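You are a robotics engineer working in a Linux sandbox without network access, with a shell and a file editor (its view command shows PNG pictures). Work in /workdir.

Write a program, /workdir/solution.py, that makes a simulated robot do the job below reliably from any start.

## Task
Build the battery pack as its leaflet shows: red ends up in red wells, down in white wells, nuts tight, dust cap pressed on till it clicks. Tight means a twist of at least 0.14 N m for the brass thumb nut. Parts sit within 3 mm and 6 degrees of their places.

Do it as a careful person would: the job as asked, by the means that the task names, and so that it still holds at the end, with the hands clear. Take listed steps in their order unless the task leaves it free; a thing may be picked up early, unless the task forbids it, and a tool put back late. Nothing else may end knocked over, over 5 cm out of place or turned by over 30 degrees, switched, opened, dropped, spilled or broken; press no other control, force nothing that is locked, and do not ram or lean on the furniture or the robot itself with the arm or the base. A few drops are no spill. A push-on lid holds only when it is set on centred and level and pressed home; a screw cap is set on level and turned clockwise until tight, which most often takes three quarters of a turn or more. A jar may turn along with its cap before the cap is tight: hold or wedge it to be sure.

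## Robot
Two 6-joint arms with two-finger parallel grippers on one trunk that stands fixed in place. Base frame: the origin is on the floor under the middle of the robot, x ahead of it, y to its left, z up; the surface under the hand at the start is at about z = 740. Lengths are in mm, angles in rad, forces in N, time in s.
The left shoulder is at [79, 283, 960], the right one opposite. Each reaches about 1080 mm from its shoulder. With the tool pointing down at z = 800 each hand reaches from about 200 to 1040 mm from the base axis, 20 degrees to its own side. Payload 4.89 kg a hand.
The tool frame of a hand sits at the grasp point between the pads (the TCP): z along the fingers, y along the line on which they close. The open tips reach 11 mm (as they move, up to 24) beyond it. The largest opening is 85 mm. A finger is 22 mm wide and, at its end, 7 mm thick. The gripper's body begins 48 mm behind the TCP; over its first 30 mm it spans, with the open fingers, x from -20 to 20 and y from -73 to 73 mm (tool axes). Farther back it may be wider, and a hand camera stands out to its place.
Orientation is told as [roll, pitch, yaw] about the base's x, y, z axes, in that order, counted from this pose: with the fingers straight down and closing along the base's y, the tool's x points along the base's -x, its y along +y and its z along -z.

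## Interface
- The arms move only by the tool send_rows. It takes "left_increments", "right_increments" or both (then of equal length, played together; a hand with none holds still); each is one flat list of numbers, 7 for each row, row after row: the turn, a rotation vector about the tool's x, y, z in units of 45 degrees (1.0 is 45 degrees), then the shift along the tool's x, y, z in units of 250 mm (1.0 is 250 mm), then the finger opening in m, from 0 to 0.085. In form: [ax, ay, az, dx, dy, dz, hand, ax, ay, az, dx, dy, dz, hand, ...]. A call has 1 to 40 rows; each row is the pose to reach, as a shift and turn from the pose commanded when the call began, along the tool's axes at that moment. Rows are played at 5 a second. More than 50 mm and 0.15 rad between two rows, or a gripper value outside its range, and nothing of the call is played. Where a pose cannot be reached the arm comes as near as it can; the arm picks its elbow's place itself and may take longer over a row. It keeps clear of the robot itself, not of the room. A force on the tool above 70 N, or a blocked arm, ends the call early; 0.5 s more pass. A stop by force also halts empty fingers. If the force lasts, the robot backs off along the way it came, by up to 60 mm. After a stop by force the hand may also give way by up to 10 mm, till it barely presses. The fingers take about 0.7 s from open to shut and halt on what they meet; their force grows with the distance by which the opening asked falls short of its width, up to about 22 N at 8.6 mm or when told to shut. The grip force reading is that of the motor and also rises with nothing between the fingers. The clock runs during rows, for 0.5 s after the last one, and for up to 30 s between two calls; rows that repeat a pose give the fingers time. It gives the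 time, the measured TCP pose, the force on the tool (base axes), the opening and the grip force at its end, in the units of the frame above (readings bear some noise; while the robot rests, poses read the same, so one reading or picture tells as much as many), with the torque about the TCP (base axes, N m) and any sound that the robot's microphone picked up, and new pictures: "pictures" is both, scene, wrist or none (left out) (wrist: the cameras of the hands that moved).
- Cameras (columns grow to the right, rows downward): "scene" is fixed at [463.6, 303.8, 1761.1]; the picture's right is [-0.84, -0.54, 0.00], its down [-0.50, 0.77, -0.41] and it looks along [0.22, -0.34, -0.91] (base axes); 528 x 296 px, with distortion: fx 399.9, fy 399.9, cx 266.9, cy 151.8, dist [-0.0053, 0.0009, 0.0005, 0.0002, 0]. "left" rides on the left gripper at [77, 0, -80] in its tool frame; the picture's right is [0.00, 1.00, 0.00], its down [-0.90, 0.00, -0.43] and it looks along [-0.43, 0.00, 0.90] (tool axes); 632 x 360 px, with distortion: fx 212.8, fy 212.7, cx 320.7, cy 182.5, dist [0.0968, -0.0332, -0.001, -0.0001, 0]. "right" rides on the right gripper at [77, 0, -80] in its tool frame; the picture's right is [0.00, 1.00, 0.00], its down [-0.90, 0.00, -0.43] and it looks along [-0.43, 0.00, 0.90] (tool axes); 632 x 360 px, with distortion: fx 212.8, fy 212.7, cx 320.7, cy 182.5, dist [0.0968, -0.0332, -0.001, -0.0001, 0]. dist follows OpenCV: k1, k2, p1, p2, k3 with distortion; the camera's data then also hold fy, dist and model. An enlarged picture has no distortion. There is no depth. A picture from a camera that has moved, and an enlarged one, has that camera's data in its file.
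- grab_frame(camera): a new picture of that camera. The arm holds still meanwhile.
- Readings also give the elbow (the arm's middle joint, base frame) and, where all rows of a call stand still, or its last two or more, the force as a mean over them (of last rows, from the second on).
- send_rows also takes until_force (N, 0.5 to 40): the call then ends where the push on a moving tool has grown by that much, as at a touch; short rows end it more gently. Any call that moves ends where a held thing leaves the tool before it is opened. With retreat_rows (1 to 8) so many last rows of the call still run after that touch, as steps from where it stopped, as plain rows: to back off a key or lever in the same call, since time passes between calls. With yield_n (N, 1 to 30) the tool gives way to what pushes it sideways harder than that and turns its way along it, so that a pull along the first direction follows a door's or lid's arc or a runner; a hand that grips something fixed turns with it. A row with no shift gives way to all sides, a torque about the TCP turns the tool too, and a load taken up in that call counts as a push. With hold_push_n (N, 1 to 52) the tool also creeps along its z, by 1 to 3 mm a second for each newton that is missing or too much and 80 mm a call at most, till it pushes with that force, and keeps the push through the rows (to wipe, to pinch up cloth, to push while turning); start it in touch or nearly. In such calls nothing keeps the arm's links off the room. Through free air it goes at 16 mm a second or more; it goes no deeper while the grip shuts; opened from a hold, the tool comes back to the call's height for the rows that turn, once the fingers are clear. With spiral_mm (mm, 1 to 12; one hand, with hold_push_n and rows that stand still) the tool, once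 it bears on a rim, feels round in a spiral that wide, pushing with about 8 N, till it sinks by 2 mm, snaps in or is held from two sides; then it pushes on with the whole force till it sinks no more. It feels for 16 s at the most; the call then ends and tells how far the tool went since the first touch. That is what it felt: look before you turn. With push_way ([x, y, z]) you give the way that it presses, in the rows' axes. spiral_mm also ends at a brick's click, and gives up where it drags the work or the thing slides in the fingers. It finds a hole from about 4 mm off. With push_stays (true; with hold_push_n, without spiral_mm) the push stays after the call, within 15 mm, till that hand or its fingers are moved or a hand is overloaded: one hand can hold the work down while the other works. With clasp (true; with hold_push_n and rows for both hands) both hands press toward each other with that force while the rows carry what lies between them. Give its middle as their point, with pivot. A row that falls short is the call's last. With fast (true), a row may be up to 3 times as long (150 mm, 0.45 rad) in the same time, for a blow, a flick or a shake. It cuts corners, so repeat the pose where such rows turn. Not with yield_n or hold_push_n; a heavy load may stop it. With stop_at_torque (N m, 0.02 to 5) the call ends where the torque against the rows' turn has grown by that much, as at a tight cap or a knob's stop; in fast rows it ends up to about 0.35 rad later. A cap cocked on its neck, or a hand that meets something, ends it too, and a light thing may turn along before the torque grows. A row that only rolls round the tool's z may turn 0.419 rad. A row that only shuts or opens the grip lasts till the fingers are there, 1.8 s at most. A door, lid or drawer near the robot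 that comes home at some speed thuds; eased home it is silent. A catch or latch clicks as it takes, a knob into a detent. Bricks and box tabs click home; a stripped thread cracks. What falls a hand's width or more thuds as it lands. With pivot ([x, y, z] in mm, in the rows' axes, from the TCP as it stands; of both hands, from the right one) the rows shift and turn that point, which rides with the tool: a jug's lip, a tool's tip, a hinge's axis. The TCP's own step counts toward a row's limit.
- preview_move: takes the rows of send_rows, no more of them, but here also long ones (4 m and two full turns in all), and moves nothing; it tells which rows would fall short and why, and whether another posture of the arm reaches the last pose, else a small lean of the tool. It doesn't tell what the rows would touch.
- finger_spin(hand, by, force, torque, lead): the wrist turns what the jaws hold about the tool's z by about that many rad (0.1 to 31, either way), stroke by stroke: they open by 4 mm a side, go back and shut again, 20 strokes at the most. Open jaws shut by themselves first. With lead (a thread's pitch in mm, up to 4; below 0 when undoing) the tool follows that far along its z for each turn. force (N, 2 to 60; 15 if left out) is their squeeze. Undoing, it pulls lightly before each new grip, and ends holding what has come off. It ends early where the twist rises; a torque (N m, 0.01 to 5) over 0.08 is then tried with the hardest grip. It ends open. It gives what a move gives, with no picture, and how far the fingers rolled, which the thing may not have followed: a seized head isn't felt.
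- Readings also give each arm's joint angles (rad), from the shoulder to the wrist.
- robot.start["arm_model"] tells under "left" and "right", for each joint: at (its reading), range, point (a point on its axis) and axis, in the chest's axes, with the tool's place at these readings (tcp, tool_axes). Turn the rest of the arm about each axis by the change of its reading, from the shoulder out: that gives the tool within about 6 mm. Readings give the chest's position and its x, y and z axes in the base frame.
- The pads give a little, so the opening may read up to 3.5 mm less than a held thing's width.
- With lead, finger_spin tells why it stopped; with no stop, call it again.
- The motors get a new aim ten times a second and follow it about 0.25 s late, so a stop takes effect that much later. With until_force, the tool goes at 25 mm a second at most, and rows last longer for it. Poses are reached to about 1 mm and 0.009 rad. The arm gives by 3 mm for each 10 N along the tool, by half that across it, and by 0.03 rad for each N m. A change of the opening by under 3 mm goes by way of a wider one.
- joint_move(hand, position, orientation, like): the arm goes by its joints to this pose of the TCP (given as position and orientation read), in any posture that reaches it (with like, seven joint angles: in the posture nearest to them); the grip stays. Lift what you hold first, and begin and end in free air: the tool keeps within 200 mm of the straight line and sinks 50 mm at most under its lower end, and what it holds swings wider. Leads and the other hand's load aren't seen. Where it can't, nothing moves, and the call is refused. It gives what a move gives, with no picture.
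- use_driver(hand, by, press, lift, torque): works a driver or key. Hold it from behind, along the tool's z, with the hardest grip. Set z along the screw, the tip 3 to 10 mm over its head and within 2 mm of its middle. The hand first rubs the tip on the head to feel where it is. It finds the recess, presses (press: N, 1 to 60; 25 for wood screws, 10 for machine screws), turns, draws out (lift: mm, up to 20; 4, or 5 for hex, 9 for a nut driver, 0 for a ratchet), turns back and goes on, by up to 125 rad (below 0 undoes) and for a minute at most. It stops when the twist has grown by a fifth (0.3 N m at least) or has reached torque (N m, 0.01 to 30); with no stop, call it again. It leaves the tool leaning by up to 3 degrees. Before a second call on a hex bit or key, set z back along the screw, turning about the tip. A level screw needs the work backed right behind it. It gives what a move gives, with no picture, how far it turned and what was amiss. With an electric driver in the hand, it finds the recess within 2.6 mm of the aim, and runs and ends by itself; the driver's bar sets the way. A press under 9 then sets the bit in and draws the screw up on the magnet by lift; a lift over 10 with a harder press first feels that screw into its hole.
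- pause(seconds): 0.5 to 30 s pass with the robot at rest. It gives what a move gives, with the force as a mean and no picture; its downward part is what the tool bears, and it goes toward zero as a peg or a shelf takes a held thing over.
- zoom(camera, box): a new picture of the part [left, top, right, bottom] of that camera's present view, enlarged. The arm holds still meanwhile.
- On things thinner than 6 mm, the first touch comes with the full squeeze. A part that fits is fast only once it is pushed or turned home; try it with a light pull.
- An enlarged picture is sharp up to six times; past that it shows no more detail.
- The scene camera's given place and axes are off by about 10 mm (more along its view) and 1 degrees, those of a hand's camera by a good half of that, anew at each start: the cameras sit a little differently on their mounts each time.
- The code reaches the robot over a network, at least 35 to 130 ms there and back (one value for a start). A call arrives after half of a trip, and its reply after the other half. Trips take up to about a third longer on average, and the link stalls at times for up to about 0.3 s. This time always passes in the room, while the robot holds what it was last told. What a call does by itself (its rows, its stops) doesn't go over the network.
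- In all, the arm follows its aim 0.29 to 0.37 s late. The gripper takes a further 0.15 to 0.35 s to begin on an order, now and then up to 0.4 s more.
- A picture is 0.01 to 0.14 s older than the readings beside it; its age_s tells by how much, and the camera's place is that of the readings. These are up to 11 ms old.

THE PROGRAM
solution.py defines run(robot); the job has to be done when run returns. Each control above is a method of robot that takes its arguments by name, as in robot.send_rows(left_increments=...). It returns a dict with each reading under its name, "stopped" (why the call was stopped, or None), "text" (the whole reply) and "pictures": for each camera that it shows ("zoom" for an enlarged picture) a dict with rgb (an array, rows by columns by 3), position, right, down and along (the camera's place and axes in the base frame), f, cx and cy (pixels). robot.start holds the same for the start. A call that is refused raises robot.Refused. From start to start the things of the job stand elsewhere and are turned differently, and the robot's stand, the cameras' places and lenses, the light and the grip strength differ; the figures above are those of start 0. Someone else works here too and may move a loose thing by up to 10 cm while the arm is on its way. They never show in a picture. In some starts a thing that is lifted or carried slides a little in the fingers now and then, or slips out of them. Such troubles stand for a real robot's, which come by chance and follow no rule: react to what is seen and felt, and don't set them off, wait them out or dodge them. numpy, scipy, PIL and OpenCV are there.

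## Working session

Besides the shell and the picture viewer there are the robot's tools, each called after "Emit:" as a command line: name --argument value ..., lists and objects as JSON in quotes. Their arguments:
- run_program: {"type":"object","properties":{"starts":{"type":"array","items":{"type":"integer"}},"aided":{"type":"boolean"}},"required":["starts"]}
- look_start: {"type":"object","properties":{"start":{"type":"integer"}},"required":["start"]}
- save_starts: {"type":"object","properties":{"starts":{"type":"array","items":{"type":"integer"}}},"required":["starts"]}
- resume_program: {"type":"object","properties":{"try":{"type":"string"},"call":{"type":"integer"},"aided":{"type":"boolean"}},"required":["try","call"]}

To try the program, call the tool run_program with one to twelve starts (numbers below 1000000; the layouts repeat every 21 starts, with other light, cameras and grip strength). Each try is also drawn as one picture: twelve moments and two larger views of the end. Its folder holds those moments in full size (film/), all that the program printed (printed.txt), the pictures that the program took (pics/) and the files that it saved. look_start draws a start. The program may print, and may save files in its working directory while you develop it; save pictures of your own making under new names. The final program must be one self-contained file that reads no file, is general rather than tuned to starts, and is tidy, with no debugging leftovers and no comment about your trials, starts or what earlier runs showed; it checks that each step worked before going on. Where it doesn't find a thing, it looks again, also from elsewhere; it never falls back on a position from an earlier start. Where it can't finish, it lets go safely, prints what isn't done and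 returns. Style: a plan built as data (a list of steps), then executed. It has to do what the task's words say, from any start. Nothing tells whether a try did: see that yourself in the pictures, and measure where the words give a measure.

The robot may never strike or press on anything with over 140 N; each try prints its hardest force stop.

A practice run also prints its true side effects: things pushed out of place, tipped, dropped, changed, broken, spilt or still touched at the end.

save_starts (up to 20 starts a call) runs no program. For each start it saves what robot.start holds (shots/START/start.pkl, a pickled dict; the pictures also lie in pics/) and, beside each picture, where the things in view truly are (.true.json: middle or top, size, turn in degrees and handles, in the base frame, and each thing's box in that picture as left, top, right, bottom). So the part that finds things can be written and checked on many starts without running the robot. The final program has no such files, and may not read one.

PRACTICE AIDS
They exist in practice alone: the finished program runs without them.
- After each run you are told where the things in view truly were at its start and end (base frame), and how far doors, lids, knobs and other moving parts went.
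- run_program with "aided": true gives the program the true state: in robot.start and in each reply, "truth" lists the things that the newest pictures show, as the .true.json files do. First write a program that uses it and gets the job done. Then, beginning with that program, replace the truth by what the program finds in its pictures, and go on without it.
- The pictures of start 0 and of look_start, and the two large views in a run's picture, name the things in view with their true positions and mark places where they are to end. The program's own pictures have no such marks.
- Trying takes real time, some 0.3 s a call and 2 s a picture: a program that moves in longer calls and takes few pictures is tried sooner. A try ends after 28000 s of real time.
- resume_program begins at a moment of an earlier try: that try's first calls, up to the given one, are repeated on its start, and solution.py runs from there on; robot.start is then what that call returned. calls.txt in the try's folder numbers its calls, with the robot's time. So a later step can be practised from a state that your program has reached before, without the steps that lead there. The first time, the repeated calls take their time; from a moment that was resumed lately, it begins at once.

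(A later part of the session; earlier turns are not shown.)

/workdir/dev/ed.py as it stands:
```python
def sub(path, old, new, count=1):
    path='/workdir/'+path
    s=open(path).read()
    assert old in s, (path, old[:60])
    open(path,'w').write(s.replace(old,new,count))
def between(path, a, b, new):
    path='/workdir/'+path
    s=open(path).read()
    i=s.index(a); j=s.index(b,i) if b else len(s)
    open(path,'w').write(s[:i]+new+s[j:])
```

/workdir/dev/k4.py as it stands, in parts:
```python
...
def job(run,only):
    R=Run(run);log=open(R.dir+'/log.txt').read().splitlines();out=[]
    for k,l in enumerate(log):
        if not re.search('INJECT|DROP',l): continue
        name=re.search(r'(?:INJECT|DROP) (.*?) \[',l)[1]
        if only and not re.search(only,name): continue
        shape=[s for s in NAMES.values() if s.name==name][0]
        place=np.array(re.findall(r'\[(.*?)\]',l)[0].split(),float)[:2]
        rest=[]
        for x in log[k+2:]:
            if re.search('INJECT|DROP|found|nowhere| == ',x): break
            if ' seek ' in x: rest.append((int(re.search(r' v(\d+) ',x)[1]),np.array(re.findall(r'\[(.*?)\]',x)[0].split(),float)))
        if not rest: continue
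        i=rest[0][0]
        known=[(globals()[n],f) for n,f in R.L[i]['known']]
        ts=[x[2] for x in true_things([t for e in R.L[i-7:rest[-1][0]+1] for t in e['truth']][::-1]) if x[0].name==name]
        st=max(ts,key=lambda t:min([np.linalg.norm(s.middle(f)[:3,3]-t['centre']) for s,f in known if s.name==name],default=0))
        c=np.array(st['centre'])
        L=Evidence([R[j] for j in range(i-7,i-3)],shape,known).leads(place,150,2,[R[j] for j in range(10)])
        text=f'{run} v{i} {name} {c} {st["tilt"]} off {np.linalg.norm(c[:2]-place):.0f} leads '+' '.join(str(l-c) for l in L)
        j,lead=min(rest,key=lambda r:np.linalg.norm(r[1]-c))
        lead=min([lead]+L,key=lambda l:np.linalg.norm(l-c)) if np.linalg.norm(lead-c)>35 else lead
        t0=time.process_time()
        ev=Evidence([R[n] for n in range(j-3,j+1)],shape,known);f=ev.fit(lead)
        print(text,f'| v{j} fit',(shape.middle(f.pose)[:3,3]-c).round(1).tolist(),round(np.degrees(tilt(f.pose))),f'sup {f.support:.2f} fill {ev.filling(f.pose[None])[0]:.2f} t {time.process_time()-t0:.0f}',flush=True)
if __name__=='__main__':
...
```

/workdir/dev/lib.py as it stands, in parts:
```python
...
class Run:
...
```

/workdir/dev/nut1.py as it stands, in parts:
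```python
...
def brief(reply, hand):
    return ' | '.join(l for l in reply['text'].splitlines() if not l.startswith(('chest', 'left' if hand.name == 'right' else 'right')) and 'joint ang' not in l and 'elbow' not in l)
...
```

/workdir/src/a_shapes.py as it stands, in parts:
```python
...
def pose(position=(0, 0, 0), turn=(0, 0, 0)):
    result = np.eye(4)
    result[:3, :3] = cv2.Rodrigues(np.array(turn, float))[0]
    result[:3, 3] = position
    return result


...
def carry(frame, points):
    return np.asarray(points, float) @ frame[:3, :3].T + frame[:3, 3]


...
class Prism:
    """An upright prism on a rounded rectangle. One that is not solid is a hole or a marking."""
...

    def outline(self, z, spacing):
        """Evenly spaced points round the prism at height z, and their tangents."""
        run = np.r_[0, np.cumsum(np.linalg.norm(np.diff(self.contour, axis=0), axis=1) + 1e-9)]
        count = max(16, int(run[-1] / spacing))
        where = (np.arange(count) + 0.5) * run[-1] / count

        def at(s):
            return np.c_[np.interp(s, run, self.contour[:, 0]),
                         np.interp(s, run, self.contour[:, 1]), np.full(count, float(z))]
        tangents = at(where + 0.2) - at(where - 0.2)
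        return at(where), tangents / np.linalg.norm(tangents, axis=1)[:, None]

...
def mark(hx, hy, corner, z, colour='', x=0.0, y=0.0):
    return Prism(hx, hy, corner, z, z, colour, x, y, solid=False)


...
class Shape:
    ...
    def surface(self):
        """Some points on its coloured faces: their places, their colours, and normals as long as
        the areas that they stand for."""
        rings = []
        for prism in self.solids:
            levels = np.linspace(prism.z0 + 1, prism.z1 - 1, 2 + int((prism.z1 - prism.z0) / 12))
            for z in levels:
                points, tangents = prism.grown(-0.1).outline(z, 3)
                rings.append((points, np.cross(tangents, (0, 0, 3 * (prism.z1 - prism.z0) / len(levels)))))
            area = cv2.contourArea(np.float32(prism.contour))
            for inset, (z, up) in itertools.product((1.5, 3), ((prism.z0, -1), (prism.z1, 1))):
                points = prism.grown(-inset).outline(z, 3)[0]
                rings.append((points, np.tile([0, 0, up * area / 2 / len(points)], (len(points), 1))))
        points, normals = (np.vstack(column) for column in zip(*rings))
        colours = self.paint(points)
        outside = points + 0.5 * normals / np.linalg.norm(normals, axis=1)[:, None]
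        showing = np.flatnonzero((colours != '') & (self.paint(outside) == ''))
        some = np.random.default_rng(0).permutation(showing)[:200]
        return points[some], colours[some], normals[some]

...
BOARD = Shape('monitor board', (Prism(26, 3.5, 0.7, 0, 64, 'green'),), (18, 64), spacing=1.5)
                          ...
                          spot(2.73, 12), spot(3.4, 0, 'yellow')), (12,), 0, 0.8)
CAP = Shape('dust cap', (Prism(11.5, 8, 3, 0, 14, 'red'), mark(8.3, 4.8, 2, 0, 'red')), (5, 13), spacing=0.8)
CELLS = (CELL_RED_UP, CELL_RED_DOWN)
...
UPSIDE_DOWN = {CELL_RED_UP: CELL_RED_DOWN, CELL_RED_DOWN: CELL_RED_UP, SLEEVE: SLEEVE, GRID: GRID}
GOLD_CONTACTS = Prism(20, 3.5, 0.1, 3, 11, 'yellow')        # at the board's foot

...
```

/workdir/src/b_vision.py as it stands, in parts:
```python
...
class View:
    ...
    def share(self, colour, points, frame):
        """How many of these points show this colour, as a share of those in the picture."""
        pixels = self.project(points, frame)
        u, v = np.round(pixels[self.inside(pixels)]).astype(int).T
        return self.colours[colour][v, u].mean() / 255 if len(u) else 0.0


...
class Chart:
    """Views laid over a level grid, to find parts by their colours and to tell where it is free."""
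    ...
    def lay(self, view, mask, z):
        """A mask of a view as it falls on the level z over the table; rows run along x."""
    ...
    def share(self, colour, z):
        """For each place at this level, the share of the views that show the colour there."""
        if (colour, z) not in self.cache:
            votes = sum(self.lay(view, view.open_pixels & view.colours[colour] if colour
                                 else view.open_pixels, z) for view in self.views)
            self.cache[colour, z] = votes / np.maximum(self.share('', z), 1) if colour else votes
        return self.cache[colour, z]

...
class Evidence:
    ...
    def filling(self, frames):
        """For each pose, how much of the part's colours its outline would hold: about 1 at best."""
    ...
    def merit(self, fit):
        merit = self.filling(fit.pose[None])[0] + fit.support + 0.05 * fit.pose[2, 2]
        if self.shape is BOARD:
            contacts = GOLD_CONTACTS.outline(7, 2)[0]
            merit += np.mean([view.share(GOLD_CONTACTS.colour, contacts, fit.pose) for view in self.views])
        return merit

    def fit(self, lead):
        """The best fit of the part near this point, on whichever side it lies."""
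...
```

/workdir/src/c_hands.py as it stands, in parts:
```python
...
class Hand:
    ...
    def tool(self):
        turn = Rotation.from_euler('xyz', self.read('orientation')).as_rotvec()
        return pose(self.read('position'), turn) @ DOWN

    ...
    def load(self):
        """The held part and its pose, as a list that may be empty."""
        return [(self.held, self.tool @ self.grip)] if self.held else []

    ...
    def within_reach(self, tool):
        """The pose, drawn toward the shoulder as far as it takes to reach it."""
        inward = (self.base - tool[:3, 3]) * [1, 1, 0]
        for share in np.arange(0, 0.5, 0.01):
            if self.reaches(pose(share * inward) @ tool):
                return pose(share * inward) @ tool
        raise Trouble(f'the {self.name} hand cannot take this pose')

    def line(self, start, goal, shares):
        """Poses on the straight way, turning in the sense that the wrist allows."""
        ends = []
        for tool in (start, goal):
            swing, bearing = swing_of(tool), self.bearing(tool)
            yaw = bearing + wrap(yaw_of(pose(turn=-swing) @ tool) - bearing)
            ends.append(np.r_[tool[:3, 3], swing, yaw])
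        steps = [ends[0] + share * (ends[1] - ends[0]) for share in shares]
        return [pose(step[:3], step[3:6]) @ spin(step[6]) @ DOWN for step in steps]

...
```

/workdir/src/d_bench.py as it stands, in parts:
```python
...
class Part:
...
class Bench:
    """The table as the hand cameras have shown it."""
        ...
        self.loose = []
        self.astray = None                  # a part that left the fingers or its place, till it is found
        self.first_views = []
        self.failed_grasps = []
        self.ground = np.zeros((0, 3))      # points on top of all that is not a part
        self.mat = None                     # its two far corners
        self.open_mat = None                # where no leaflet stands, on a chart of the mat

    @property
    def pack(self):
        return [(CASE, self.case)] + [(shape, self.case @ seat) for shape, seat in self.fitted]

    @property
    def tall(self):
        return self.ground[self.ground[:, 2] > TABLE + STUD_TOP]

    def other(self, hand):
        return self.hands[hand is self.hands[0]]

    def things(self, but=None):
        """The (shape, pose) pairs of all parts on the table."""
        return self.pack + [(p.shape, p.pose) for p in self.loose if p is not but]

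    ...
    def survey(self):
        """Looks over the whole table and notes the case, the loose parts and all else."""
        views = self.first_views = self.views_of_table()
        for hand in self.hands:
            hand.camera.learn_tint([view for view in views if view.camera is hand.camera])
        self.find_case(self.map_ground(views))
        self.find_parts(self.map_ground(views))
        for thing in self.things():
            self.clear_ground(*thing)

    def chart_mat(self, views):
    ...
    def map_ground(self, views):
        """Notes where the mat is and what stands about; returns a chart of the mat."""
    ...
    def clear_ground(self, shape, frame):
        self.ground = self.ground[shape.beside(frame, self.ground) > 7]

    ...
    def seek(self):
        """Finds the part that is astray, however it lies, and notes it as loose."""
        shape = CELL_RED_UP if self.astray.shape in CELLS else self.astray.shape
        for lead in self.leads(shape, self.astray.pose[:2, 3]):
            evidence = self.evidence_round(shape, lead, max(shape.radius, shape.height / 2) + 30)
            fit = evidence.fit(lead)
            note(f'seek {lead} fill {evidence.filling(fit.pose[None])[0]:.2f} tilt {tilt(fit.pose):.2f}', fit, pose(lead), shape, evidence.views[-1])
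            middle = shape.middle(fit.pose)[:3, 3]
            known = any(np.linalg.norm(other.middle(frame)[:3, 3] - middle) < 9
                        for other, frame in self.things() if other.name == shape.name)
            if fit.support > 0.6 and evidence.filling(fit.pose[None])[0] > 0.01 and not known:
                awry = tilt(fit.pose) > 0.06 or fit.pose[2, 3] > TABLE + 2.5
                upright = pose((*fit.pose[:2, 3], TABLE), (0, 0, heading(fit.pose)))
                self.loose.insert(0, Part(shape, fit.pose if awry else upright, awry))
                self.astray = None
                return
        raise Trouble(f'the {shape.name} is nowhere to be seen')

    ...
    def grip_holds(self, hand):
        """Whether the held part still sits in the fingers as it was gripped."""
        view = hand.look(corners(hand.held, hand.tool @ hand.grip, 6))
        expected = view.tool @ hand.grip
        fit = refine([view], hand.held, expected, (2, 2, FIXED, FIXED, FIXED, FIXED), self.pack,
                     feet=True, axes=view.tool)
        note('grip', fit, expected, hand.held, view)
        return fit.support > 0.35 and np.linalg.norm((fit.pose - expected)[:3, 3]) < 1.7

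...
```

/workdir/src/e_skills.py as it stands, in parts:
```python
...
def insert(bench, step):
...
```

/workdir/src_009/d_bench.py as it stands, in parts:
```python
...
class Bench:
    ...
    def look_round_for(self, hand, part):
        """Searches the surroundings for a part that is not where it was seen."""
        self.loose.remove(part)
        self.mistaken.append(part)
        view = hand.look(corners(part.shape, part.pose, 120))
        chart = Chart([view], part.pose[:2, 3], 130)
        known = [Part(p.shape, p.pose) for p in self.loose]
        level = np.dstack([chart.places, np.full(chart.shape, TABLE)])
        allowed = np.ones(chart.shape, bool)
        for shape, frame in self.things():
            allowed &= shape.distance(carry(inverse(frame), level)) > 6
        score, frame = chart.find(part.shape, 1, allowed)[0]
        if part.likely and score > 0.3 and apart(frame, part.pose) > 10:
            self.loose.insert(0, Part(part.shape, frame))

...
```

Emit:
run_program --starts '[1,2,4,5,7]' --aided true

```text
start 1: the program ran to its end; ended at 921 s after 392 calls; force stops 0; side effects: none; picture: runs/017_start1/film.png
truly, at the start (base frame, mm): pack case middle [807.0, -30.0, 793.0], turned 14.0 degrees; purple cell middle [731.0, 71.0, 775.0], turned 57.0 degrees; purple cell middle [686.0, 211.0, 780.0], turned -41.0 degrees; purple cell middle [617.0, 248.0, 775.0], turned 127.0 degrees; purple cell middle [739.0, 262.0, 780.0], turned 59.0 degrees; purple cell middle [804.0, 59.0, 775.0], turned 38.0 degrees; purple cell middle [631.0, 98.0, 775.0], turned 0.0 degrees; green monitor board middle [851.0, 251.0, 777.0], turned -101.0 degrees; white sleeve middle [791.0, 291.0, 756.0], turned -146.0 degrees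; white sleeve middle [678.0, 91.0, 756.0], turned 20.0 degrees; orange cell grid middle [658.0, -210.0, 744.0], turned -22.0 degrees; blue contact board middle [626.0, -18.0, 744.0], turned 176.0 degrees; grey pack lid middle [822.0, -145.0, 748.0], turned -159.0 degrees; brass thumb nut middle [624.0, -316.0, 746.0], turned -166.0 degrees; brass thumb nut middle [778.0, -391.0, 746.0], turned 64.0 degrees; red dust cap middle [824.0, -328.0, 747.0], turned -62.0 degrees
truly, at the end (base frame, mm): pack case middle [807.0, -30.0, 793.0], turned 14.0 degrees; purple cell middle [731.0, 71.0, 775.0], turned 57.0 degrees; purple cell middle [686.0, 211.0, 780.0], turned -41.0 degrees; purple cell middle [617.0, 248.0, 775.0], turned 127.0 degrees; purple cell middle [739.0, 262.0, 780.0], turned 59.0 degrees; purple cell middle [804.0, 59.0, 775.0], turned 38.0 degrees; purple cell middle [631.0, 98.0, 775.0], turned 0.0 degrees; green monitor board middle [509.0, 71.0, 772.0], turned -150.0 degrees; white sleeve middle [791.0, 291.0, 756.0], turned -146.0 degrees; white sleeve middle [678.0, 91.0, 756.0], turned 20.0 degrees; orange cell grid middle [658.0, -210.0, 744.0], turned -22.0 degrees; blue contact board middle [517.0, -302.0, 744.0], turned 180.0 degrees; grey pack lid middle [641.0, -52.0, 748.0], turned -150.0 degrees; brass thumb nut middle [515.0, -78.0, 746.0], turned 6.0 degrees; brass thumb nut middle [778.0, -391.0, 746.0], turned 64.0 degrees; red dust cap middle [824.0, -328.0, 747.0], turned -62.0 degrees
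setup: the contact board slipped out of the fingers
setup: the lid slipped out of the fingers

start 2: the program ran to its end; ended at 817 s after 347 calls; force stops 0; side effects: none; picture: runs/017_start2/film.png
truly, at the start (base frame, mm): pack case middle [637.0, -16.0, 793.0], turned -170.0 degrees; purple cell middle [823.0, -39.0, 775.0], turned -93.0 degrees; purple cell middle [701.0, 212.0, 780.0], turned -13.0 degrees; purple cell middle [963.0, 249.0, 775.0], turned 121.0 degrees; purple cell middle [723.0, 282.0, 780.0], turned 87.0 degrees; purple cell middle [749.0, 61.0, 775.0], turned -92.0 degrees; purple cell middle [846.0, 313.0, 775.0], turned -142.0 degrees; green monitor board middle [842.0, 236.0, 777.0], turned -84.0 degrees; white sleeve middle [802.0, 3.0, 756.0], turned -20.0 degrees; white sleeve middle [626.0, 50.0, 756.0], turned 89.0 degrees; orange cell grid middle [649.0, -166.0, 744.0], turned -89.0 degrees; blue contact board middle [807.0, -195.0, 744.0], turned -110.0 degrees; grey pack lid middle [901.0, -161.0, 748.0], turned -93.0 degrees; brass thumb nut middle [933.0, -306.0, 746.0], turned 169.0 degrees; brass thumb nut middle [584.0, -157.0, 746.0], turned -178.0 degrees; red dust cap middle [672.0, -364.0, 747.0], turned -94.0 degrees
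truly, at the end (base frame, mm): pack case middle [637.0, -16.0, 793.0], turned -170.0 degrees; purple cell middle [823.0, -39.0, 775.0], turned -93.0 degrees; purple cell middle [701.0, 212.0, 780.0], turned -13.0 degrees; purple cell middle [963.0, 249.0, 775.0], turned 121.0 degrees; purple cell middle [723.0, 282.0, 780.0], turned 87.0 degrees; purple cell middle [749.0, 61.0, 775.0], turned -92.0 degrees; purple cell middle [846.0, 313.0, 775.0], turned -142.0 degrees; green monitor board middle [500.0, -105.0, 772.0], turned 30.0 degrees; white sleeve middle [802.0, 3.0, 756.0], turned -20.0 degrees; white sleeve middle [626.0, 50.0, 756.0], turned 89.0 degrees; orange cell grid middle [649.0, -166.0, 744.0], turned -89.0 degrees; blue contact board middle [553.0, 172.0, 744.0], turned -150.0 degrees; grey pack lid middle [901.0, -161.0, 748.0], turned -93.0 degrees; brass thumb nut middle [505.0, -1.0, 746.0], turned 177.0 degrees; brass thumb nut middle [438.0, 58.0, 746.0], turned -76.0 degrees; red dust cap middle [672.0, -364.0, 747.0], turned -94.0 degrees

start 4: the program ran to its end; ended at 1456 s after 630 calls; force stops 0; side effects: none; picture: runs/017_start4/film.png
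truly, at the start (base frame, mm): pack case middle [718.0, 31.0, 793.0], turned 1.0 degrees; purple cell middle [707.0, 112.0, 775.0], turned -105.0 degrees; purple cell middle [534.0, 288.0, 780.0], turned -23.0 degrees; purple cell middle [604.0, -20.0, 775.0], turned -120.0 degrees; purple cell middle [569.0, 353.0, 780.0], turned 77.0 degrees; purple cell middle [729.0, 225.0, 775.0], turned 43.0 degrees; purple cell middle [765.0, 128.0, 775.0], turned 86.0 degrees; green monitor board middle [745.0, 375.0, 777.0], turned -91.0 degrees; white sleeve middle [504.0, 121.0, 756.0], turned 96.0 degrees; white sleeve middle [692.0, -41.0, 756.0], turned 114.0 degrees; orange cell grid middle [477.0, -153.0, 744.0], turned -142.0 degrees; blue contact board middle [716.0, -146.0, 744.0], turned -122.0 degrees; grey pack lid middle [855.0, -215.0, 748.0], turned -137.0 degrees; brass thumb nut middle [634.0, 173.0, 746.0], turned 105.0 degrees; brass thumb nut middle [512.0, -60.0, 746.0], turned 89.0 degrees; red dust cap middle [637.0, -268.0, 747.0], turned 171.0 degrees
truly, at the end (base frame, mm): pack case middle [718.0, 31.0, 793.0], turned 1.0 degrees; purple cell middle [707.0, 112.0, 775.0], turned -105.0 degrees; purple cell middle [534.0, 288.0, 780.0], turned -23.0 degrees; purple cell middle [604.0, -20.0, 775.0], turned -120.0 degrees; purple cell middle [569.0, 353.0, 780.0], turned 77.0 degrees; purple cell middle [729.0, 225.0, 775.0], turned 43.0 degrees; purple cell middle [765.0, 128.0, 775.0], turned 86.0 degrees; green monitor board middle [612.0, 148.0, 772.0], turned 0.0 degrees; white sleeve middle [504.0, 121.0, 756.0], turned 96.0 degrees; white sleeve middle [692.0, -41.0, 756.0], turned 114.0 degrees; orange cell grid middle [477.0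, -153.0, 744.0], turned -142.0 degrees; blue contact board middle [662.0, -152.0, 744.0], turned 0.0 degrees; grey pack lid middle [855.0, -215.0, 748.0], turned -137.0 degrees; brass thumb nut middle [512.0, -2.0, 746.0], turned 91.0 degrees; brass thumb nut middle [746.0, 318.0, 746.0], turned -166.0 degrees; red dust cap middle [762.0, -76.0, 747.0], turned 150.0 degrees
setup: the contact board slipped out of the fingers
thumb nut the thumb nut slipped out of the fingers
monitor board the monitor board slipped out of the fingers
thumb nut the fingers met something beside the thumb nut
thumb nut the fingers met something beside the thumb nut
thumb nut the fingers met something beside the thumb nut

start 5: the program ran to its end; ended at 945 s after 382 calls; force stops 0; side effects: none; picture: runs/017_start5/film.png
truly, at the start (base frame, mm): pack case middle [704.0, -35.0, 793.0], turned -125.0 degrees; purple cell middle [538.0, -12.0, 775.0], turned -18.0 degrees; purple cell middle [555.0, 164.0, 780.0], turned -65.0 degrees; purple cell middle [583.0, -77.0, 775.0], turned -43.0 degrees; purple cell middle [624.0, 189.0, 780.0], turned 35.0 degrees; purple cell middle [614.0, 14.0, 775.0], turned -102.0 degrees; purple cell middle [756.0, 142.0, 775.0], turned -6.0 degrees; green monitor board middle [849.0, 194.0, 777.0], turned -97.0 degrees; white sleeve middle [702.0, 236.0, 756.0], turned -96.0 degrees; white sleeve middle [683.0, 74.0, 756.0], turned 52.0 degrees; orange cell grid middle [688.0, -430.0, 744.0], turned -113.0 degrees; blue contact board middle [676.0, -210.0, 744.0], turned -105.0 degrees; grey pack lid middle [829.0, -220.0, 748.0], turned -87.0 degrees; brass thumb nut middle [874.0, -343.0, 746.0], turned 91.0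 degrees; brass thumb nut middle [820.0, -41.0, 746.0], turned -110.0 degrees; red dust cap middle [481.0, -385.0, 747.0], turned 10.0 degrees
truly, at the end (base frame, mm): pack case middle [704.0, -35.0, 793.0], turned -125.0 degrees; purple cell middle [538.0, -12.0, 775.0], turned -18.0 degrees; purple cell middle [555.0, 164.0, 780.0], turned -65.0 degrees; purple cell middle [583.0, -77.0, 775.0], turned -43.0 degrees; purple cell middle [624.0, 189.0, 780.0], turned 35.0 degrees; purple cell middle [614.0, 14.0, 775.0], turned -102.0 degrees; purple cell middle [756.0, 142.0, 775.0], turned -6.0 degrees; green monitor board middle [849.0, 194.0, 777.0], turned -97.0 degrees; white sleeve middle [702.0, 236.0, 756.0], turned -96.0 degrees; white sleeve middle [683.0, 74.0, 756.0], turned 52.0 degrees; orange cell grid middle [688.0, -430.0, 744.0], turned -113.0 degrees; blue contact board middle [611.0, -204.0, 744.0], turned 0.0 degrees; grey pack lid middle [788.0, -179.0, 748.0], turned -180.0 degrees; brass thumb nut middle [874.0, -343.0, 746.0], turned 91.0 degrees; brass thumb nut middle [462.0, -204.0, 746.0], turned -27.0 degrees; red dust cap middle [511.0, -128.0, 747.0], turned 30.0 degrees
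thumb nut the right hand cannot take this pose
thumb nut the right hand cannot take this pose
thumb nut the right hand cannot take this pose
setup: the right hand cannot take this pose
dust cap the right hand cannot take this pose
dust cap the right hand cannot take this pose
dust cap the right hand cannot take this pose
standing clear: the right hand cannot take this pose
standing clear: the right hand cannot take this pose

start 7: the program ran to its end; ended at 1849 s after 740 calls; force stops 0; side effects: none; picture: runs/017_start7/film.png
truly, at the start (base frame, mm): pack case middle [467.0, 54.0, 793.0], turned -65.0 degrees; purple cell middle [687.0, 264.0, 775.0], turned -65.0 degrees; purple cell middle [637.0, 101.0, 780.0], turned -39.0 degrees; purple cell middle [763.0, 51.0, 775.0], turned -15.0 degrees; purple cell middle [688.0, 154.0, 780.0], turned 61.0 degrees; purple cell middle [533.0, -53.0, 775.0], turned 21.0 degrees; purple cell middle [778.0, -104.0, 775.0], turned -40.0 degrees; green monitor board middle [832.0, 208.0, 777.0], turned -69.0 degrees; white sleeve middle [775.0, -50.0, 756.0], turned 114.0 degrees; white sleeve middle [942.0, 217.0, 756.0], turned -147.0 degrees; orange cell grid middle [567.0, -311.0, 744.0], turned 76.0 degrees; blue contact board middle [769.0, -396.0, 744.0], turned -5.0 degrees; grey pack lid middle [746.0, -213.0, 748.0], turned 132.0 degrees; brass thumb nut middle [699.0, -73.0, 746.0], turned 29.0 degrees; brass thumb nut middle [610.0, -141.0, 746.0], turned 118.0 degrees; red dust cap middle [842.0, -60.0, 747.0], turned 168.0 degrees
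truly, at the end (base frame, mm): pack case middle [467.0, 54.0, 793.0], turned -65.0 degrees; purple cell middle [687.0, 264.0, 775.0], turned -65.0 degrees; purple cell middle [637.0, 101.0, 780.0], turned -39.0 degrees; purple cell middle [763.0, 51.0, 775.0], turned -15.0 degrees; purple cell middle [688.0, 154.0, 780.0], turned 61.0 degrees; purple cell middle [533.0, -53.0, 775.0], turned 21.0 degrees; purple cell middle [778.0, -104.0, 775.0], turned -40.0 degrees; green monitor board middle [503.0, -153.0, 772.0], turned -150.0 degrees; white sleeve middle [775.0, -50.0, 756.0], turned 114.0 degrees; white sleeve middle [942.0, 217.0, 756.0], turned -147.0 degrees; orange cell grid middle [567.0, -311.0, 744.0], turned 76.0 degrees; blue contact board middle [769.0, -396.0, 744.0], turned -5.0 degrees; grey pack lid middle [708.0, -225.0, 748.0], turned -180.0 degrees; brass thumb nut middle [649.0, -47.0, 746.0], turned -126.0 degrees; brass thumb nut middle [609.0, -64.0, 746.0], turned -161.0 degrees; red dust cap middle [637.0, -74.0, 748.0], turned 175.0 degrees
thumb nut the fingers met something beside the thumb nut
thumb nut the fingers met something beside the thumb nut
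thumb nut the fingers met something beside the thumb nut
thumb nut the thumb nut is nowhere to be seen
dust cap the fingers met something beside the dust cap
dust cap the fingers met something beside the dust cap
dust cap the fingers met something beside the dust cap
```

```bash
cd /workdir; cat > dev/brief.sh <<'E'
# brief.sh RUN [awk-range]
grep -E "==|INJECT|DROP|found|  truth|grasp|aside|PRINT|RECOVERED|seek" runs/$1/log.txt | sed -E 's/^ *([0-9]+)\.[0-9] c[0-9]+ +/\1 /; s/ +/ /g; s/(sup [0-9.]+)\/.*/\1/; s/ at \[[^]]*\]//; s/\.[0-9]+ ([-0-9]+)\.[0-9]+\]/ \1]/; s/(grasp [a-z]+) [a-z ]+ cost/\1 cost/; s/([0-9]\.[0-9][0-9])[0-9]+/\1/g; s/ seek \[[^]]*\]//; s/ stopped in.*//' | cut -c1-110
E
for s in 4 7; do echo "--- $s"; bash dev/brief.sh 017_start$s | awk '/INJECT|DROP/{p=1} /RECOVERED/{print; p=0} p' | awk '!(/ fill / && $NF<0.5)'; done
```

```text
--- 4
160 DROP contact board [ 667.91 -121 915] 0.0
162 PRINT setup: the contact board slipped out of the fingers
215 #4 v28 fill 0.03 tilt 1.57 sup 0.86
215 truth [(683, -141, 769, -46, 90)]
215 found [ 682.62 -140 768] 90.0 True
215 grasp right cost 63.1 yaw -0.81 lean 0 w 8 tilt 0.00 rise 0.0
269 aside [ 735 -150] -0.38 0.58
322 #6 v38 fill 0.98 tilt 0.00 sup 0.93
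322 truth [(727, -146, 744, 62, 0)]
322 found [ 726.29 -146.4 744. ] 0.0 False
322 grasp right cost 0.9 yaw 1.09 lean 0 w 58 tilt 0.00 rise 0.0
357 RECOVERED True [(726, -146, 873, 0)]
414 INJECT thumb nut [462. -2.]
475 #12 v51 fill 0.79 tilt 0.02 sup 0.82
475 truth [(634, 173, 746, 105, 0), (423, -24, 746, 39, 0)]
475 found [422.79 -24.46 746. ] 0.0 False
475 grasp left cost 0.1 yaw -0.26 lean 0 w 22 tilt 0.00 rise 0.0
518 RECOVERED True [(633, 173, 871, 0), (423, -24, 746, 0)]
523 DROP thumb nut [513.58 0.19 864.1 ] 0.0
524 PRINT thumb nut the thumb nut slipped out of the fingers
571 #16 v62 fill 0.71 tilt 0.01 sup 0.93
571 truth [(546, 47, 746, 103, 0), (423, -24, 746, 39, 0)]
571 found [546.1 46.6 746. ] 0.0 False
571 grasp left cost 0.1 yaw -0.33 lean 0 w 22 tilt 0.00 rise 0.0
606 RECOVERED True [(546, 47, 870, 1), (423, -24, 746, 0)]
655 INJECT monitor board [612. 148.]
708 #22 v75 fill 0.09 tilt 1.57 sup 0.74
708 truth [(630, 177, 766, 60, 90)]
708 found [630.48 176 766] 90.0 True
708 grasp left cost 37.5 yaw 1.03 lean -0.8 w 7 tilt 0.77 rise 0.0
756 aside [612. 148.] 1.39 0.0
759 grasp left cost 0.2 yaw -0.00 lean 0 w 7 tilt 0.00 rise 0.0
779 RECOVERED True [(612, 146, 893, 0)]
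784 DROP monitor board [612.14 148.4 773.3 ] 0.0
786 PRINT monitor board the monitor board slipped out of the fingers
833 #27 v88 fill 0.22 tilt 0.01 sup 0.71
833 truth [(612, 148, 772, 0, 0)]
833 found [611.57 147.7 772. ] 0.0 False
833 grasp left cost 0.2 yaw 0.00 lean 0 w 7 tilt 0.00 rise 0.0
869 RECOVERED True [(612, 147, 893, 0)]
918 INJECT dust cap [462. 198.]
977 #33 v101 fill 0.96 tilt 0.00 sup 0.99
977 truth [(432, 248, 747, -149, 180)]
977 found [431.7 247.71 747. ] 0.0 False
977 grasp left cost 29.5 yaw 0.54 lean -0.3 w 16 tilt 0.30 rise 0.0
1026 aside [587. 73.] -0.11 0.0
1030 grasp left cost 0.8 yaw -1.05 lean 0 w 16 tilt 0.00 rise 0.0
1050 RECOVERED True [(588, 72, 869, 180)]
1108 INJECT thumb nut [462. 198.]
1167 #41 v116 fill 0.98 tilt 3.14 sup 0.94
1167 truth [(512, -2, 746, 91, 0), (462, 200, 746, -92, 180)]
1167 found [461.93 199 746] 180.0 True
1167 grasp left cost 169.8 yaw -1.30 lean -0.8 w 22 tilt 0.79 rise 2.2
1221 aside [731 325] 13.63 1.76
1272 #43 v126 fill 1.09 tilt 3.13 sup 0.84
1272 truth [(512, -2, 746, 91, 0), (746, 318, 746, -45, 180)]
1272 found [745.64 317.33 746.3 ] 180.0 True
1272 grasp left cost 170.5 yaw 1.66 lean -0.8 w 22 tilt 0.80 rise 2.3
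1328 aside [731 325] 13.65 1.76
1380 #45 v136 fill 1.19 tilt 3.14 sup 0.84
1380 truth [(512, -2, 746, 91, 0), (746, 318, 746, -166, 180)]
1380 found [746.5 317 747] 180.0 True
1380 grasp left cost 170.0 yaw 1.12 lean -0.8 w 22 tilt 0.79 rise 2.2
1413 PRINT thumb nut the fingers met something beside the thumb nut
1413 grasp left cost 186.4 yaw 0.07 lean -0.45 w 22 tilt 0.45 rise 1.6
1431 PRINT thumb nut the fingers met something beside the thumb nut
1431 grasp left cost 202.0 yaw -0.45 lean 0.45 w 22 tilt 0.45 rise 1.6
1448 PRINT thumb nut the fingers met something beside the thumb nut
--- 7
163 INJECT monitor board [ 483. -150.]
223 #4 v28 fill 0.17 tilt 1.57 sup 0.66
223 truth [(454, -168, 766, -150, 90)]
223 found [ 453.85 -168. 766.74] 90.0 True
223 grasp right cost 36.2 yaw 0.53 lean 0.8 w 7 tilt 0.77 rise 0.0
272 aside [ 508. -150.] 0.75 0.0
276 grasp right cost 1.3 yaw 1.57 lean 0 w 7 tilt 0.00 rise 0.0
295 RECOVERED False [(508, -149, 893, 0)]
342 INJECT thumb nut [ 608. -100.]
397 #11 v43 fill 1.38 tilt 3.12 sup 0.54
432 #12 v47 fill 0.23 tilt 0.02 sup 0.84
736 #19 v85 fill 0.30 tilt 1.05 sup 0.61
736 truth [(699, -73, 746, 29, 0), (609, -64, 746, -161, 0)]
736 found [ 922.43 -219 783] 60.0 True
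736 grasp right cost 49.9 yaw 0.02 lean -0.6 w 22 tilt 0.45 rise 0.0
767 PRINT thumb nut the fingers met something beside the thumb nut
767 grasp right cost 63.6 yaw -0.02 lean -0.8 w 22 tilt 0.25 rise 0.0
783 PRINT thumb nut the fingers met something beside the thumb nut
783 grasp right cost 103.1 yaw -0.04 lean -0.45 w 22 tilt 0.60 rise 0.0
797 PRINT thumb nut the fingers met something beside the thumb nut
797 == lid
797 grasp right cost 0.0 yaw -0.85 lean -0.6 w 58 tilt 0.60 rise 0.0
834 INJECT lid [ 708. -225.]
887 #25 v101 fill 1.58 tilt 2.80 sup 0.89
887 truth [(700, -268, 749, 71, 161)]
887 found [ 700. -267 748] 160.0 True
887 grasp right cost 121.2 yaw 1.24 lean -0.8 w 58 tilt 0.85 rise 2.8
942 aside [ 774.81 -250. ] 1.74 1.30
996 #27 v111 fill 1.29 tilt 0.01 sup 0.86
996 truth [(734, -256, 748, -175, 0)]
996 found [ 733.71 -255.67 748.5 ] 0.0 False
996 grasp right cost 0.0 yaw 0.09 lean 0 w 58 tilt 0.00 rise 0.0
1072 #30 v121 fill 1.30 tilt 0.01 sup 0.84
1072 truth [(681, -217, 748, -180, 0)]
1072 found [ 680.95 -216.65 748.5 ] 0.0 False
1072 grasp right cost 0.1 yaw -0.00 lean 0 w 58 tilt 0.00 rise 0.0
1111 RECOVERED True [(681, -217, 880, 0)]
1171 INJECT thumb nut [633. -75.]
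1230 #36 v134 fill 1.39 tilt 3.13 sup 0.51
1272 #37 v138 fill 1.38 tilt 3.12 sup 0.54
1378 #38 v152 fill 1.39 tilt 3.12 sup 0.56
1469 #40 v160 fill 1.39 tilt 3.12 sup 0.50
1511 #41 v164 fill 1.39 tilt 3.12 sup 0.50
1673 #45 v180 fill 0.04 tilt 1.16 sup 0.53
1673 truth [(650, -49, 746, -127, 0), (609, -64, 746, -161, 0)]
1673 PRINT thumb nut the thumb nut is nowhere to be seen
1673 == dust cap
1673 grasp left cost 2.0 yaw 1.43 lean -0.8 w 23 tilt 0.80 rise 0.0
1714 INJECT dust cap [633. -75.]
1774 #48 v190 fill 0.81 tilt 1.57 sup 0.94
1774 truth [(637, -74, 748, 175, 90)]
1774 found [637.36 -73 748] 90.0 True
1774 grasp right cost 48.6 yaw -1.67 lean -1.0 w 23 tilt 0.57 rise 0.0
1808 PRINT dust cap the fingers met something beside the dust cap
1808 grasp right cost 83.7 yaw -1.66 lean -1.0 w 23 tilt 0.57 rise 0.0
1823 PRINT dust cap the fingers met something beside the dust cap
1823 grasp right cost 108.0 yaw -0.10 lean 0 w 13 tilt 0.01 rise 0.0
1841 PRINT dust cap the fingers met something beside the dust cap
```

```bash
cd /workdir; for s in 1 2 5; do echo "--- $s"; bash dev/brief.sh 017_start$s | awk '/INJECT|DROP/{p=1} /RECOVERED/{print; p=0} p' | grep -E "INJECT|DROP|truth|found|RECOV|PRINT|aside" | paste -sd' ' | sed -E 's/ [0-9]+ (truth|found|aside|RECOVERED|PRINT)/ \1/g; s/ ([0-9]+ (INJECT|DROP))/\n\1/g' | cut -c1-330; done; grep -B4 -m1 "cannot take" runs/017_start5/log.txt | cut -c1-200;  python3 - <<'E'
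import cv2,numpy as np
L=[('4',33),('4',35),('4',43),('7',19),('7',36),('7',25)]
ims=[cv2.imread(f'/workdir/runs/017_start{s}/o{n:03d}.jpg') for s,n in L]
s=np.vstack([np.hstack(ims[i:i+3]) for i in (0,3)])
cv2.imwrite('/workdir/v/fails.png',cv2.resize(s,None,fx=0.8,fy=0.8,interpolation=cv2.INTER_AREA))
E
```

```text
--- 1
183 INJECT monitor board [516. 73.] truth [(516, 111, 766, -90, 90)] found [515.55 112 766] 90.0 True aside [ 516. -102.] -0.09 0.0 RECOVERED False [(514, -102, 893, 0)]
375 INJECT thumb nut [516. -77.] truth [(519, -75, 746, 33, 180), (778, -391, 746, 64, 0)] found [518.29 -74 746] 180.0 True aside [513 -82] 1.00 1.81 truth [(514, -78, 751, 150, 90), (778, -391, 746, 64, 0)] found [514.05 -77 750] 89.0 True aside [ 516. -102.] -0.30 0.0 RECOVERED True [(516, -103, 870, 0), (778, -391, 746, 0)]
658 DROP contact board [ 578.43 -142 892] 0.3 PRINT setup: the contact board slipped out of the fingers truth [(591, -62, 744, 171, 0)] found [590.26 -61.85 744. ] 0.0 False RECOVERED True [(591, -62, 874, 0)]
800 DROP lid [ 819.42 -145.39 861.7 ] 0.0 PRINT setup: the lid slipped out of the fingers truth [(786, -149, 748, -163, 0)] found [ 786.11 -148.67 748.5 ] 0.0 False RECOVERED True [(786, -149, 877, 0)]
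--- 2
173 INJECT thumb nut [454. 23.] truth [(933, -306, 746, 169, 0), (438, 58, 746, -76, 0)] found [438.01 58.14 746. ] 0.0 False truth [(899, -255, 746, -148, 0), (438, 58, 746, -76, 0)] found [ 899.32 -255.35 746. ] 0.0 False RECOVERED True [(899, -255, 870, 0), (438, 58, 746, 0)]
405 INJECT contact board [ 504. -252.] truth [(497, -285, 744, -96, 180)] found [ 497.76 -285 742] 179.0 True aside [ 775.44 -277. ] 1.86 1.09 truth [(741, -281, 744, -176, 0)] found [ 741.46 -281.57 744. ] 0.0 False RECOVERED True [(741, -282, 873, 1)]
665 INJECT monitor board [ 504. -102.] truth [(504, -66, 766, 90, 90)] found [504.46 -65 765] 90.0 True aside [ 529. -127.] -0.26 0.0 RECOVERED True [(530, -129, 894, 0)]
--- 5
176 INJECT contact board [ 612. -204.] truth [(610, -232, 744, -92, 180)] found [ 610.15 -232 743] 179.0 True aside [ 612. -207.56] 1.78 1.09 truth [(617, -243, 744, -85, 0)] found [ 616.87 -243.65 744. ] 0.0 False RECOVERED True [(618, -244, 874, 0)]
439 INJECT dust cap [ 462. -129.] truth [(422, -148, 751, -31, 90)] found [ 421.93 -148 752] 91.0 True aside [ 467 -207] -0.09 1.04 truth [(472, -210, 747, 150, 180)] found [ 471.95 -210.02 747. ] 0.0 False RECOVERED True [(471, -210, 869, 179)]
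682 INJECT lid [ 512. -329.] truth [(504, -298, 749, -83, 161)] found [ 503.82 -298 749] 160.0 True aside [ 780 -182] 1.71 1.09 truth [(752, -202, 748, -147, 0)] found [ 752.81 -202.47 748.5 ] 0.0 False RECOVERED True [(752, -203, 878, 0)]
941 INJECT thumb nut [ 462. -204.] truth [(874, -343, 746, 91, 0), (462, -204, 746, -27, 180)] PRINT thumb nut the right hand cannot take this pose truth [(874, -343, 746, 91, 0), (462, -204, 746, -27, 180)] PRINT thumb nut the right hand cannot take this pose truth [(874, -343, 746, 91, 0), (462, -204, 746, -27, 180)] PRINT thu
 912.8 c372 #27 v89 near 0.78 [-0.06 -0.12] sup 0.95/105 at [820.44 -42.89 740.  ] d [-0.16 -0.21  0.  ] [-0.   -0.    2.14]
 918.2 c375 gap 22.3 [-11.29   0.    27.24] [-11.16   0.17  27.19]
 941.4 c380 INJECT thumb nut [ 462. -204.]
 944.6 c382   truth [(874, -343, 746, 91, 0), (462, -204, 746, -27, 180)]
 944.6 c382 PRINT thumb nut the right hand cannot take this pose
```

View /workdir/v/fails.png

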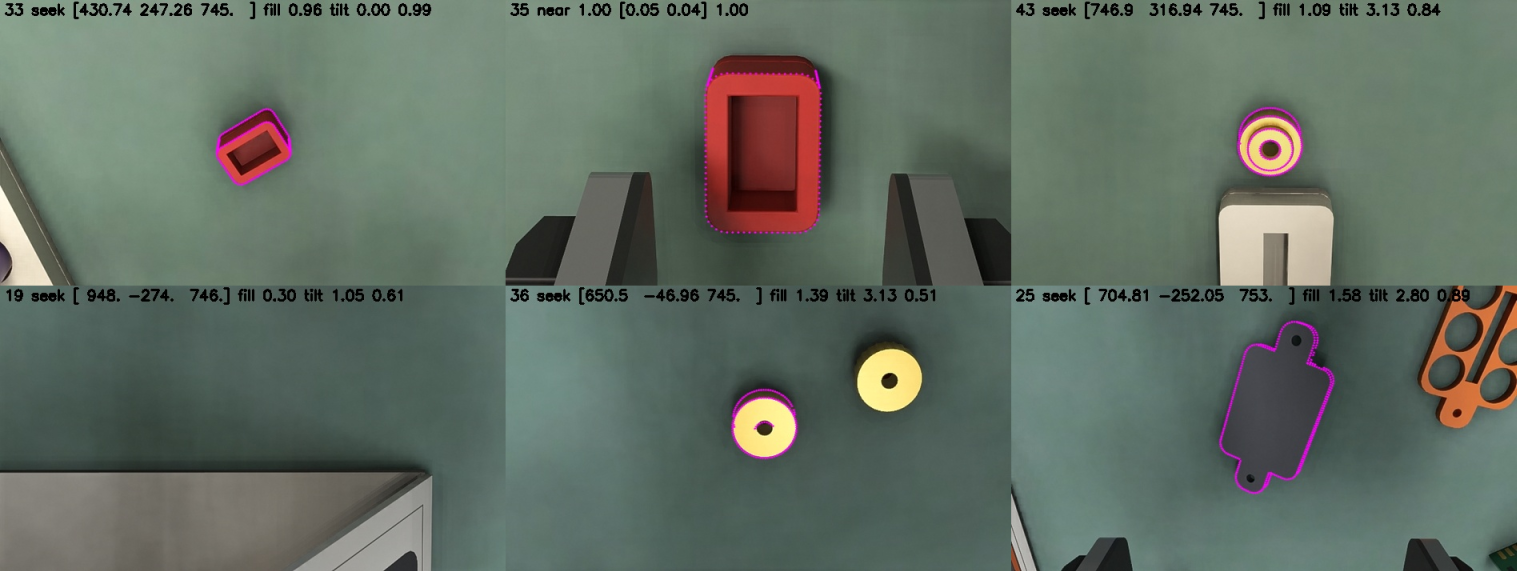

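```bash
cd /workdir; grep -h "grip sup" runs/017_start{1,7}/log.txt | cut -c1-120 | head -3; python3 - <<'E'
import sys; sys.path.insert(0,'dev')
from ed import *
sub('src/a_shapes.py',"mark(8.3, 4.8, 2, 0, 'red')","mark(8.3, 4.8, 0.1, 0, 'red')")
sub('src/a_shapes.py','''            area = cv2.contourArea(np.float32(prism.contour))
            for inset, (z, up) in itertools.product((1.5, 3), ((prism.z0, -1), (prism.z1, 1))):
                points''','''            for inset, (z, up) in itertools.product((1.5, 3), ((prism.z0, -1), (prism.z1, 1))):
                covered = sum(p.area for p in self.solids if z == (p.z0 if up > 0 else p.z1))
                area = max(prism.area - covered, 1)
                points''')
sub('src/a_shapes.py','''    def outline(self, z, spacing):''','''    @property
    def area(self):
        return cv2.contourArea(np.float32(self.contour))

    def outline(self, z, spacing):''')
sub('src/b_vision.py',"        merit = self.filling(fit.pose[None])[0] + fit.support + 0.05 * fit.pose[2, 2]\n",
"""        most = len(self.views) * sum(len(points) for points, _ in self.shape.rims + self.shape.feet)
        merit = self.filling(fit.pose[None])[0] + 2 * (fit.support - 0.4) * fit.count / most
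""")
sub('src/d_bench.py',"if fit.support > 0.6 and evidence.filling(fit.pose[None])[0] > 0.01 and not known:","if fit.support > 0.6 and fit.count > 250 and evidence.filling(fit.pose[None])[0] > 0 and not known:")
between('src/c_hands.py','''        """The pose, drawn toward''','    def line(self','''        """The pose, drawn toward the shoulder as far as it takes to reach it, if that helps."""
        inward = (self.base - tool[:3, 3]) * [1, 1, 0]
        nearer = (pose(share * inward) @ tool for share in np.arange(0, 0.5, 0.01))
        return next(filter(self.reaches, nearer), tool)

''')
E
cd dev; cat > k7.py <<'E'
from lib import *
ims=[]
for s in (4,7,2):
    R=Run(f'017_start{s}')
    class Rb: start=pickle.load(open(f'/workdir/shots/{s}/start.pkl','rb'))
    b=Bench(Rb);V=[R[i] for i in range(10)]
    known=[(globals()[n],f) for n,f in R.L[19]['known']]
    b.case=known[0][1];b.loose=[Part(*k) for k in known[1:]]
    b.map_ground(V)
    for t in b.things(): b.clear_ground(*t)
    ch=Chart(V,(730,0),np.array([330,500]),2.0)
    im=np.dstack([sum(ch.lay(v,v.rgb[...,c]&v.open_pixels,0) for v in V)/np.maximum(ch.share('',0),1) for c in range(3)])
    im=np.uint8(im.clip(0,1)*255)
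    for x,y,z in b.ground:
        i,j=((np.array([x,y])-ch.corner)/2).astype(int)
        if 0<=i<im.shape[0] and 0<=j<im.shape[1]: im[i,j]=(255,0,0) if z>765 else (0,0,255)
    ims.append(im[::-1,::-1])
Image.fromarray(np.hstack(ims)).save('/workdir/v/k7.png')
E
python3 k7.py
```

```text
 321.4 c143 #9 v34 grip sup 0.89/127 at [514.34 -99.54 861.35] d [-1.99  0.16 -0.  ] [ 0.  0. -0.]
 612.2 c264 #18 v59 grip sup 0.99/114 at [ 516.85 -102.32  863.75] d [ 0.56  0.12 -0.  ] [-0.  0. -0.]
 753.7 c325 #24 v72 grip sup 0.92/478 at [591.11 -62.15 870.16] d [ 0.18 -0.   -0.  ] [ 0.  0. -0.]
```

View /workdir/v/k7.png

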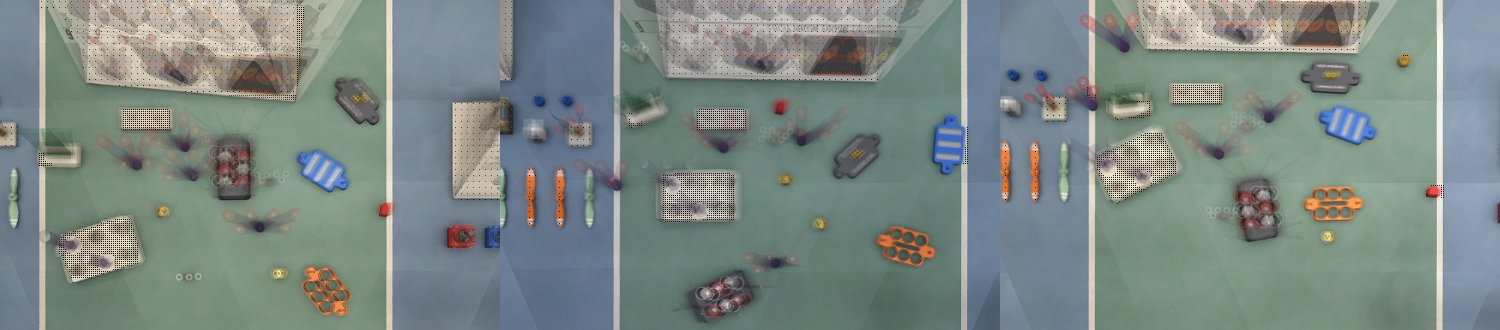

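```bash
cd /workdir; python3 - <<'E'
import sys; sys.path.insert(0,'dev')
from ed import *
sub('src/a_shapes.py',"GOLD_CONTACTS = ","BOARD_HOLDER = Prism(42, 24, 4, 0, 18)\nGOLD_CONTACTS = ")
sub('src/d_bench.py','''        for thing in self.things():
            self.clear_ground(*thing)
''','''        for shape, frame in self.things():
            self.clear_ground(shape, frame)
            if shape is BOARD:
                self.ground = np.vstack([self.ground, carry(frame, BOARD_HOLDER.outline(BOARD_HOLDER.z1, 6)[0])])
''')
sub('src/d_bench.py',"(fit.pose - expected)[:3, 3]) < 1.7","(fit.pose - expected)[:3, 3]) < 2.5")
E
cd dev; sed -i 's/sup {f.support:.2f} fill/sup {f.support:.2f}\/{f.count} fill/' k4.py; time OMP_NUM_THREADS=1 python3 k4.py 'nut|cap|lid|contact' 017_start1 017_start2 017_start4 017_start5 017_start7 | sed -E 's/017_start//; s/ off.*\|/ |/; s/ t [0-9]+$//' | cut -c1-150
```

```text
2 v28 thumb nut [438.  58. 746.] 0 | v28 fit [-0.0, 0.2, 0.2] 0 sup 0.85/591 fill 0.97
1 v44 thumb nut [519. -75. 746.] 180 | v44 fit [-0.7, 0.2, 0.2] 180 sup 0.95/833 fill 1.07
1 v69 contact board [591. -62. 744.] 0 | v69 fit [-0.7, 0.1, -0.6] 0 sup 0.97/1750 fill 0.79
4 v28 contact board [ 683. -141.  769.] 90 | v28 fit [-0.4, 0.1, -0.3] 90 sup 0.86/1992 fill 0.03
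4 v51 thumb nut [423. -24. 746.] 0 | v51 fit [-0.4, -0.4, 0.1] 1 sup 0.81/585 fill 0.89
1 v82 lid [ 786. -149.  748.] 0 | v82 fit [0.1, 0.3, 0.3] 0 sup 0.86/1528 fill 1.24
4 v62 thumb nut [546.  47. 746.] 0 | v62 fit [0.1, -0.3, 0.3] 1 sup 0.93/587 fill 0.79
7 v47 thumb nut [609. -64. 746.] 0 | v61 fit [-0.1, 0.1, -0.2] 1 sup 0.76/588 fill 1.08
7 v134 thumb nut [609. -64. 746.] 0 | v152 fit [-0.1, -0.1, 0.1] 1 sup 0.87/588 fill 1.09
real	1m12.993s
user	1m59.014s
sys	0m9.842s
```

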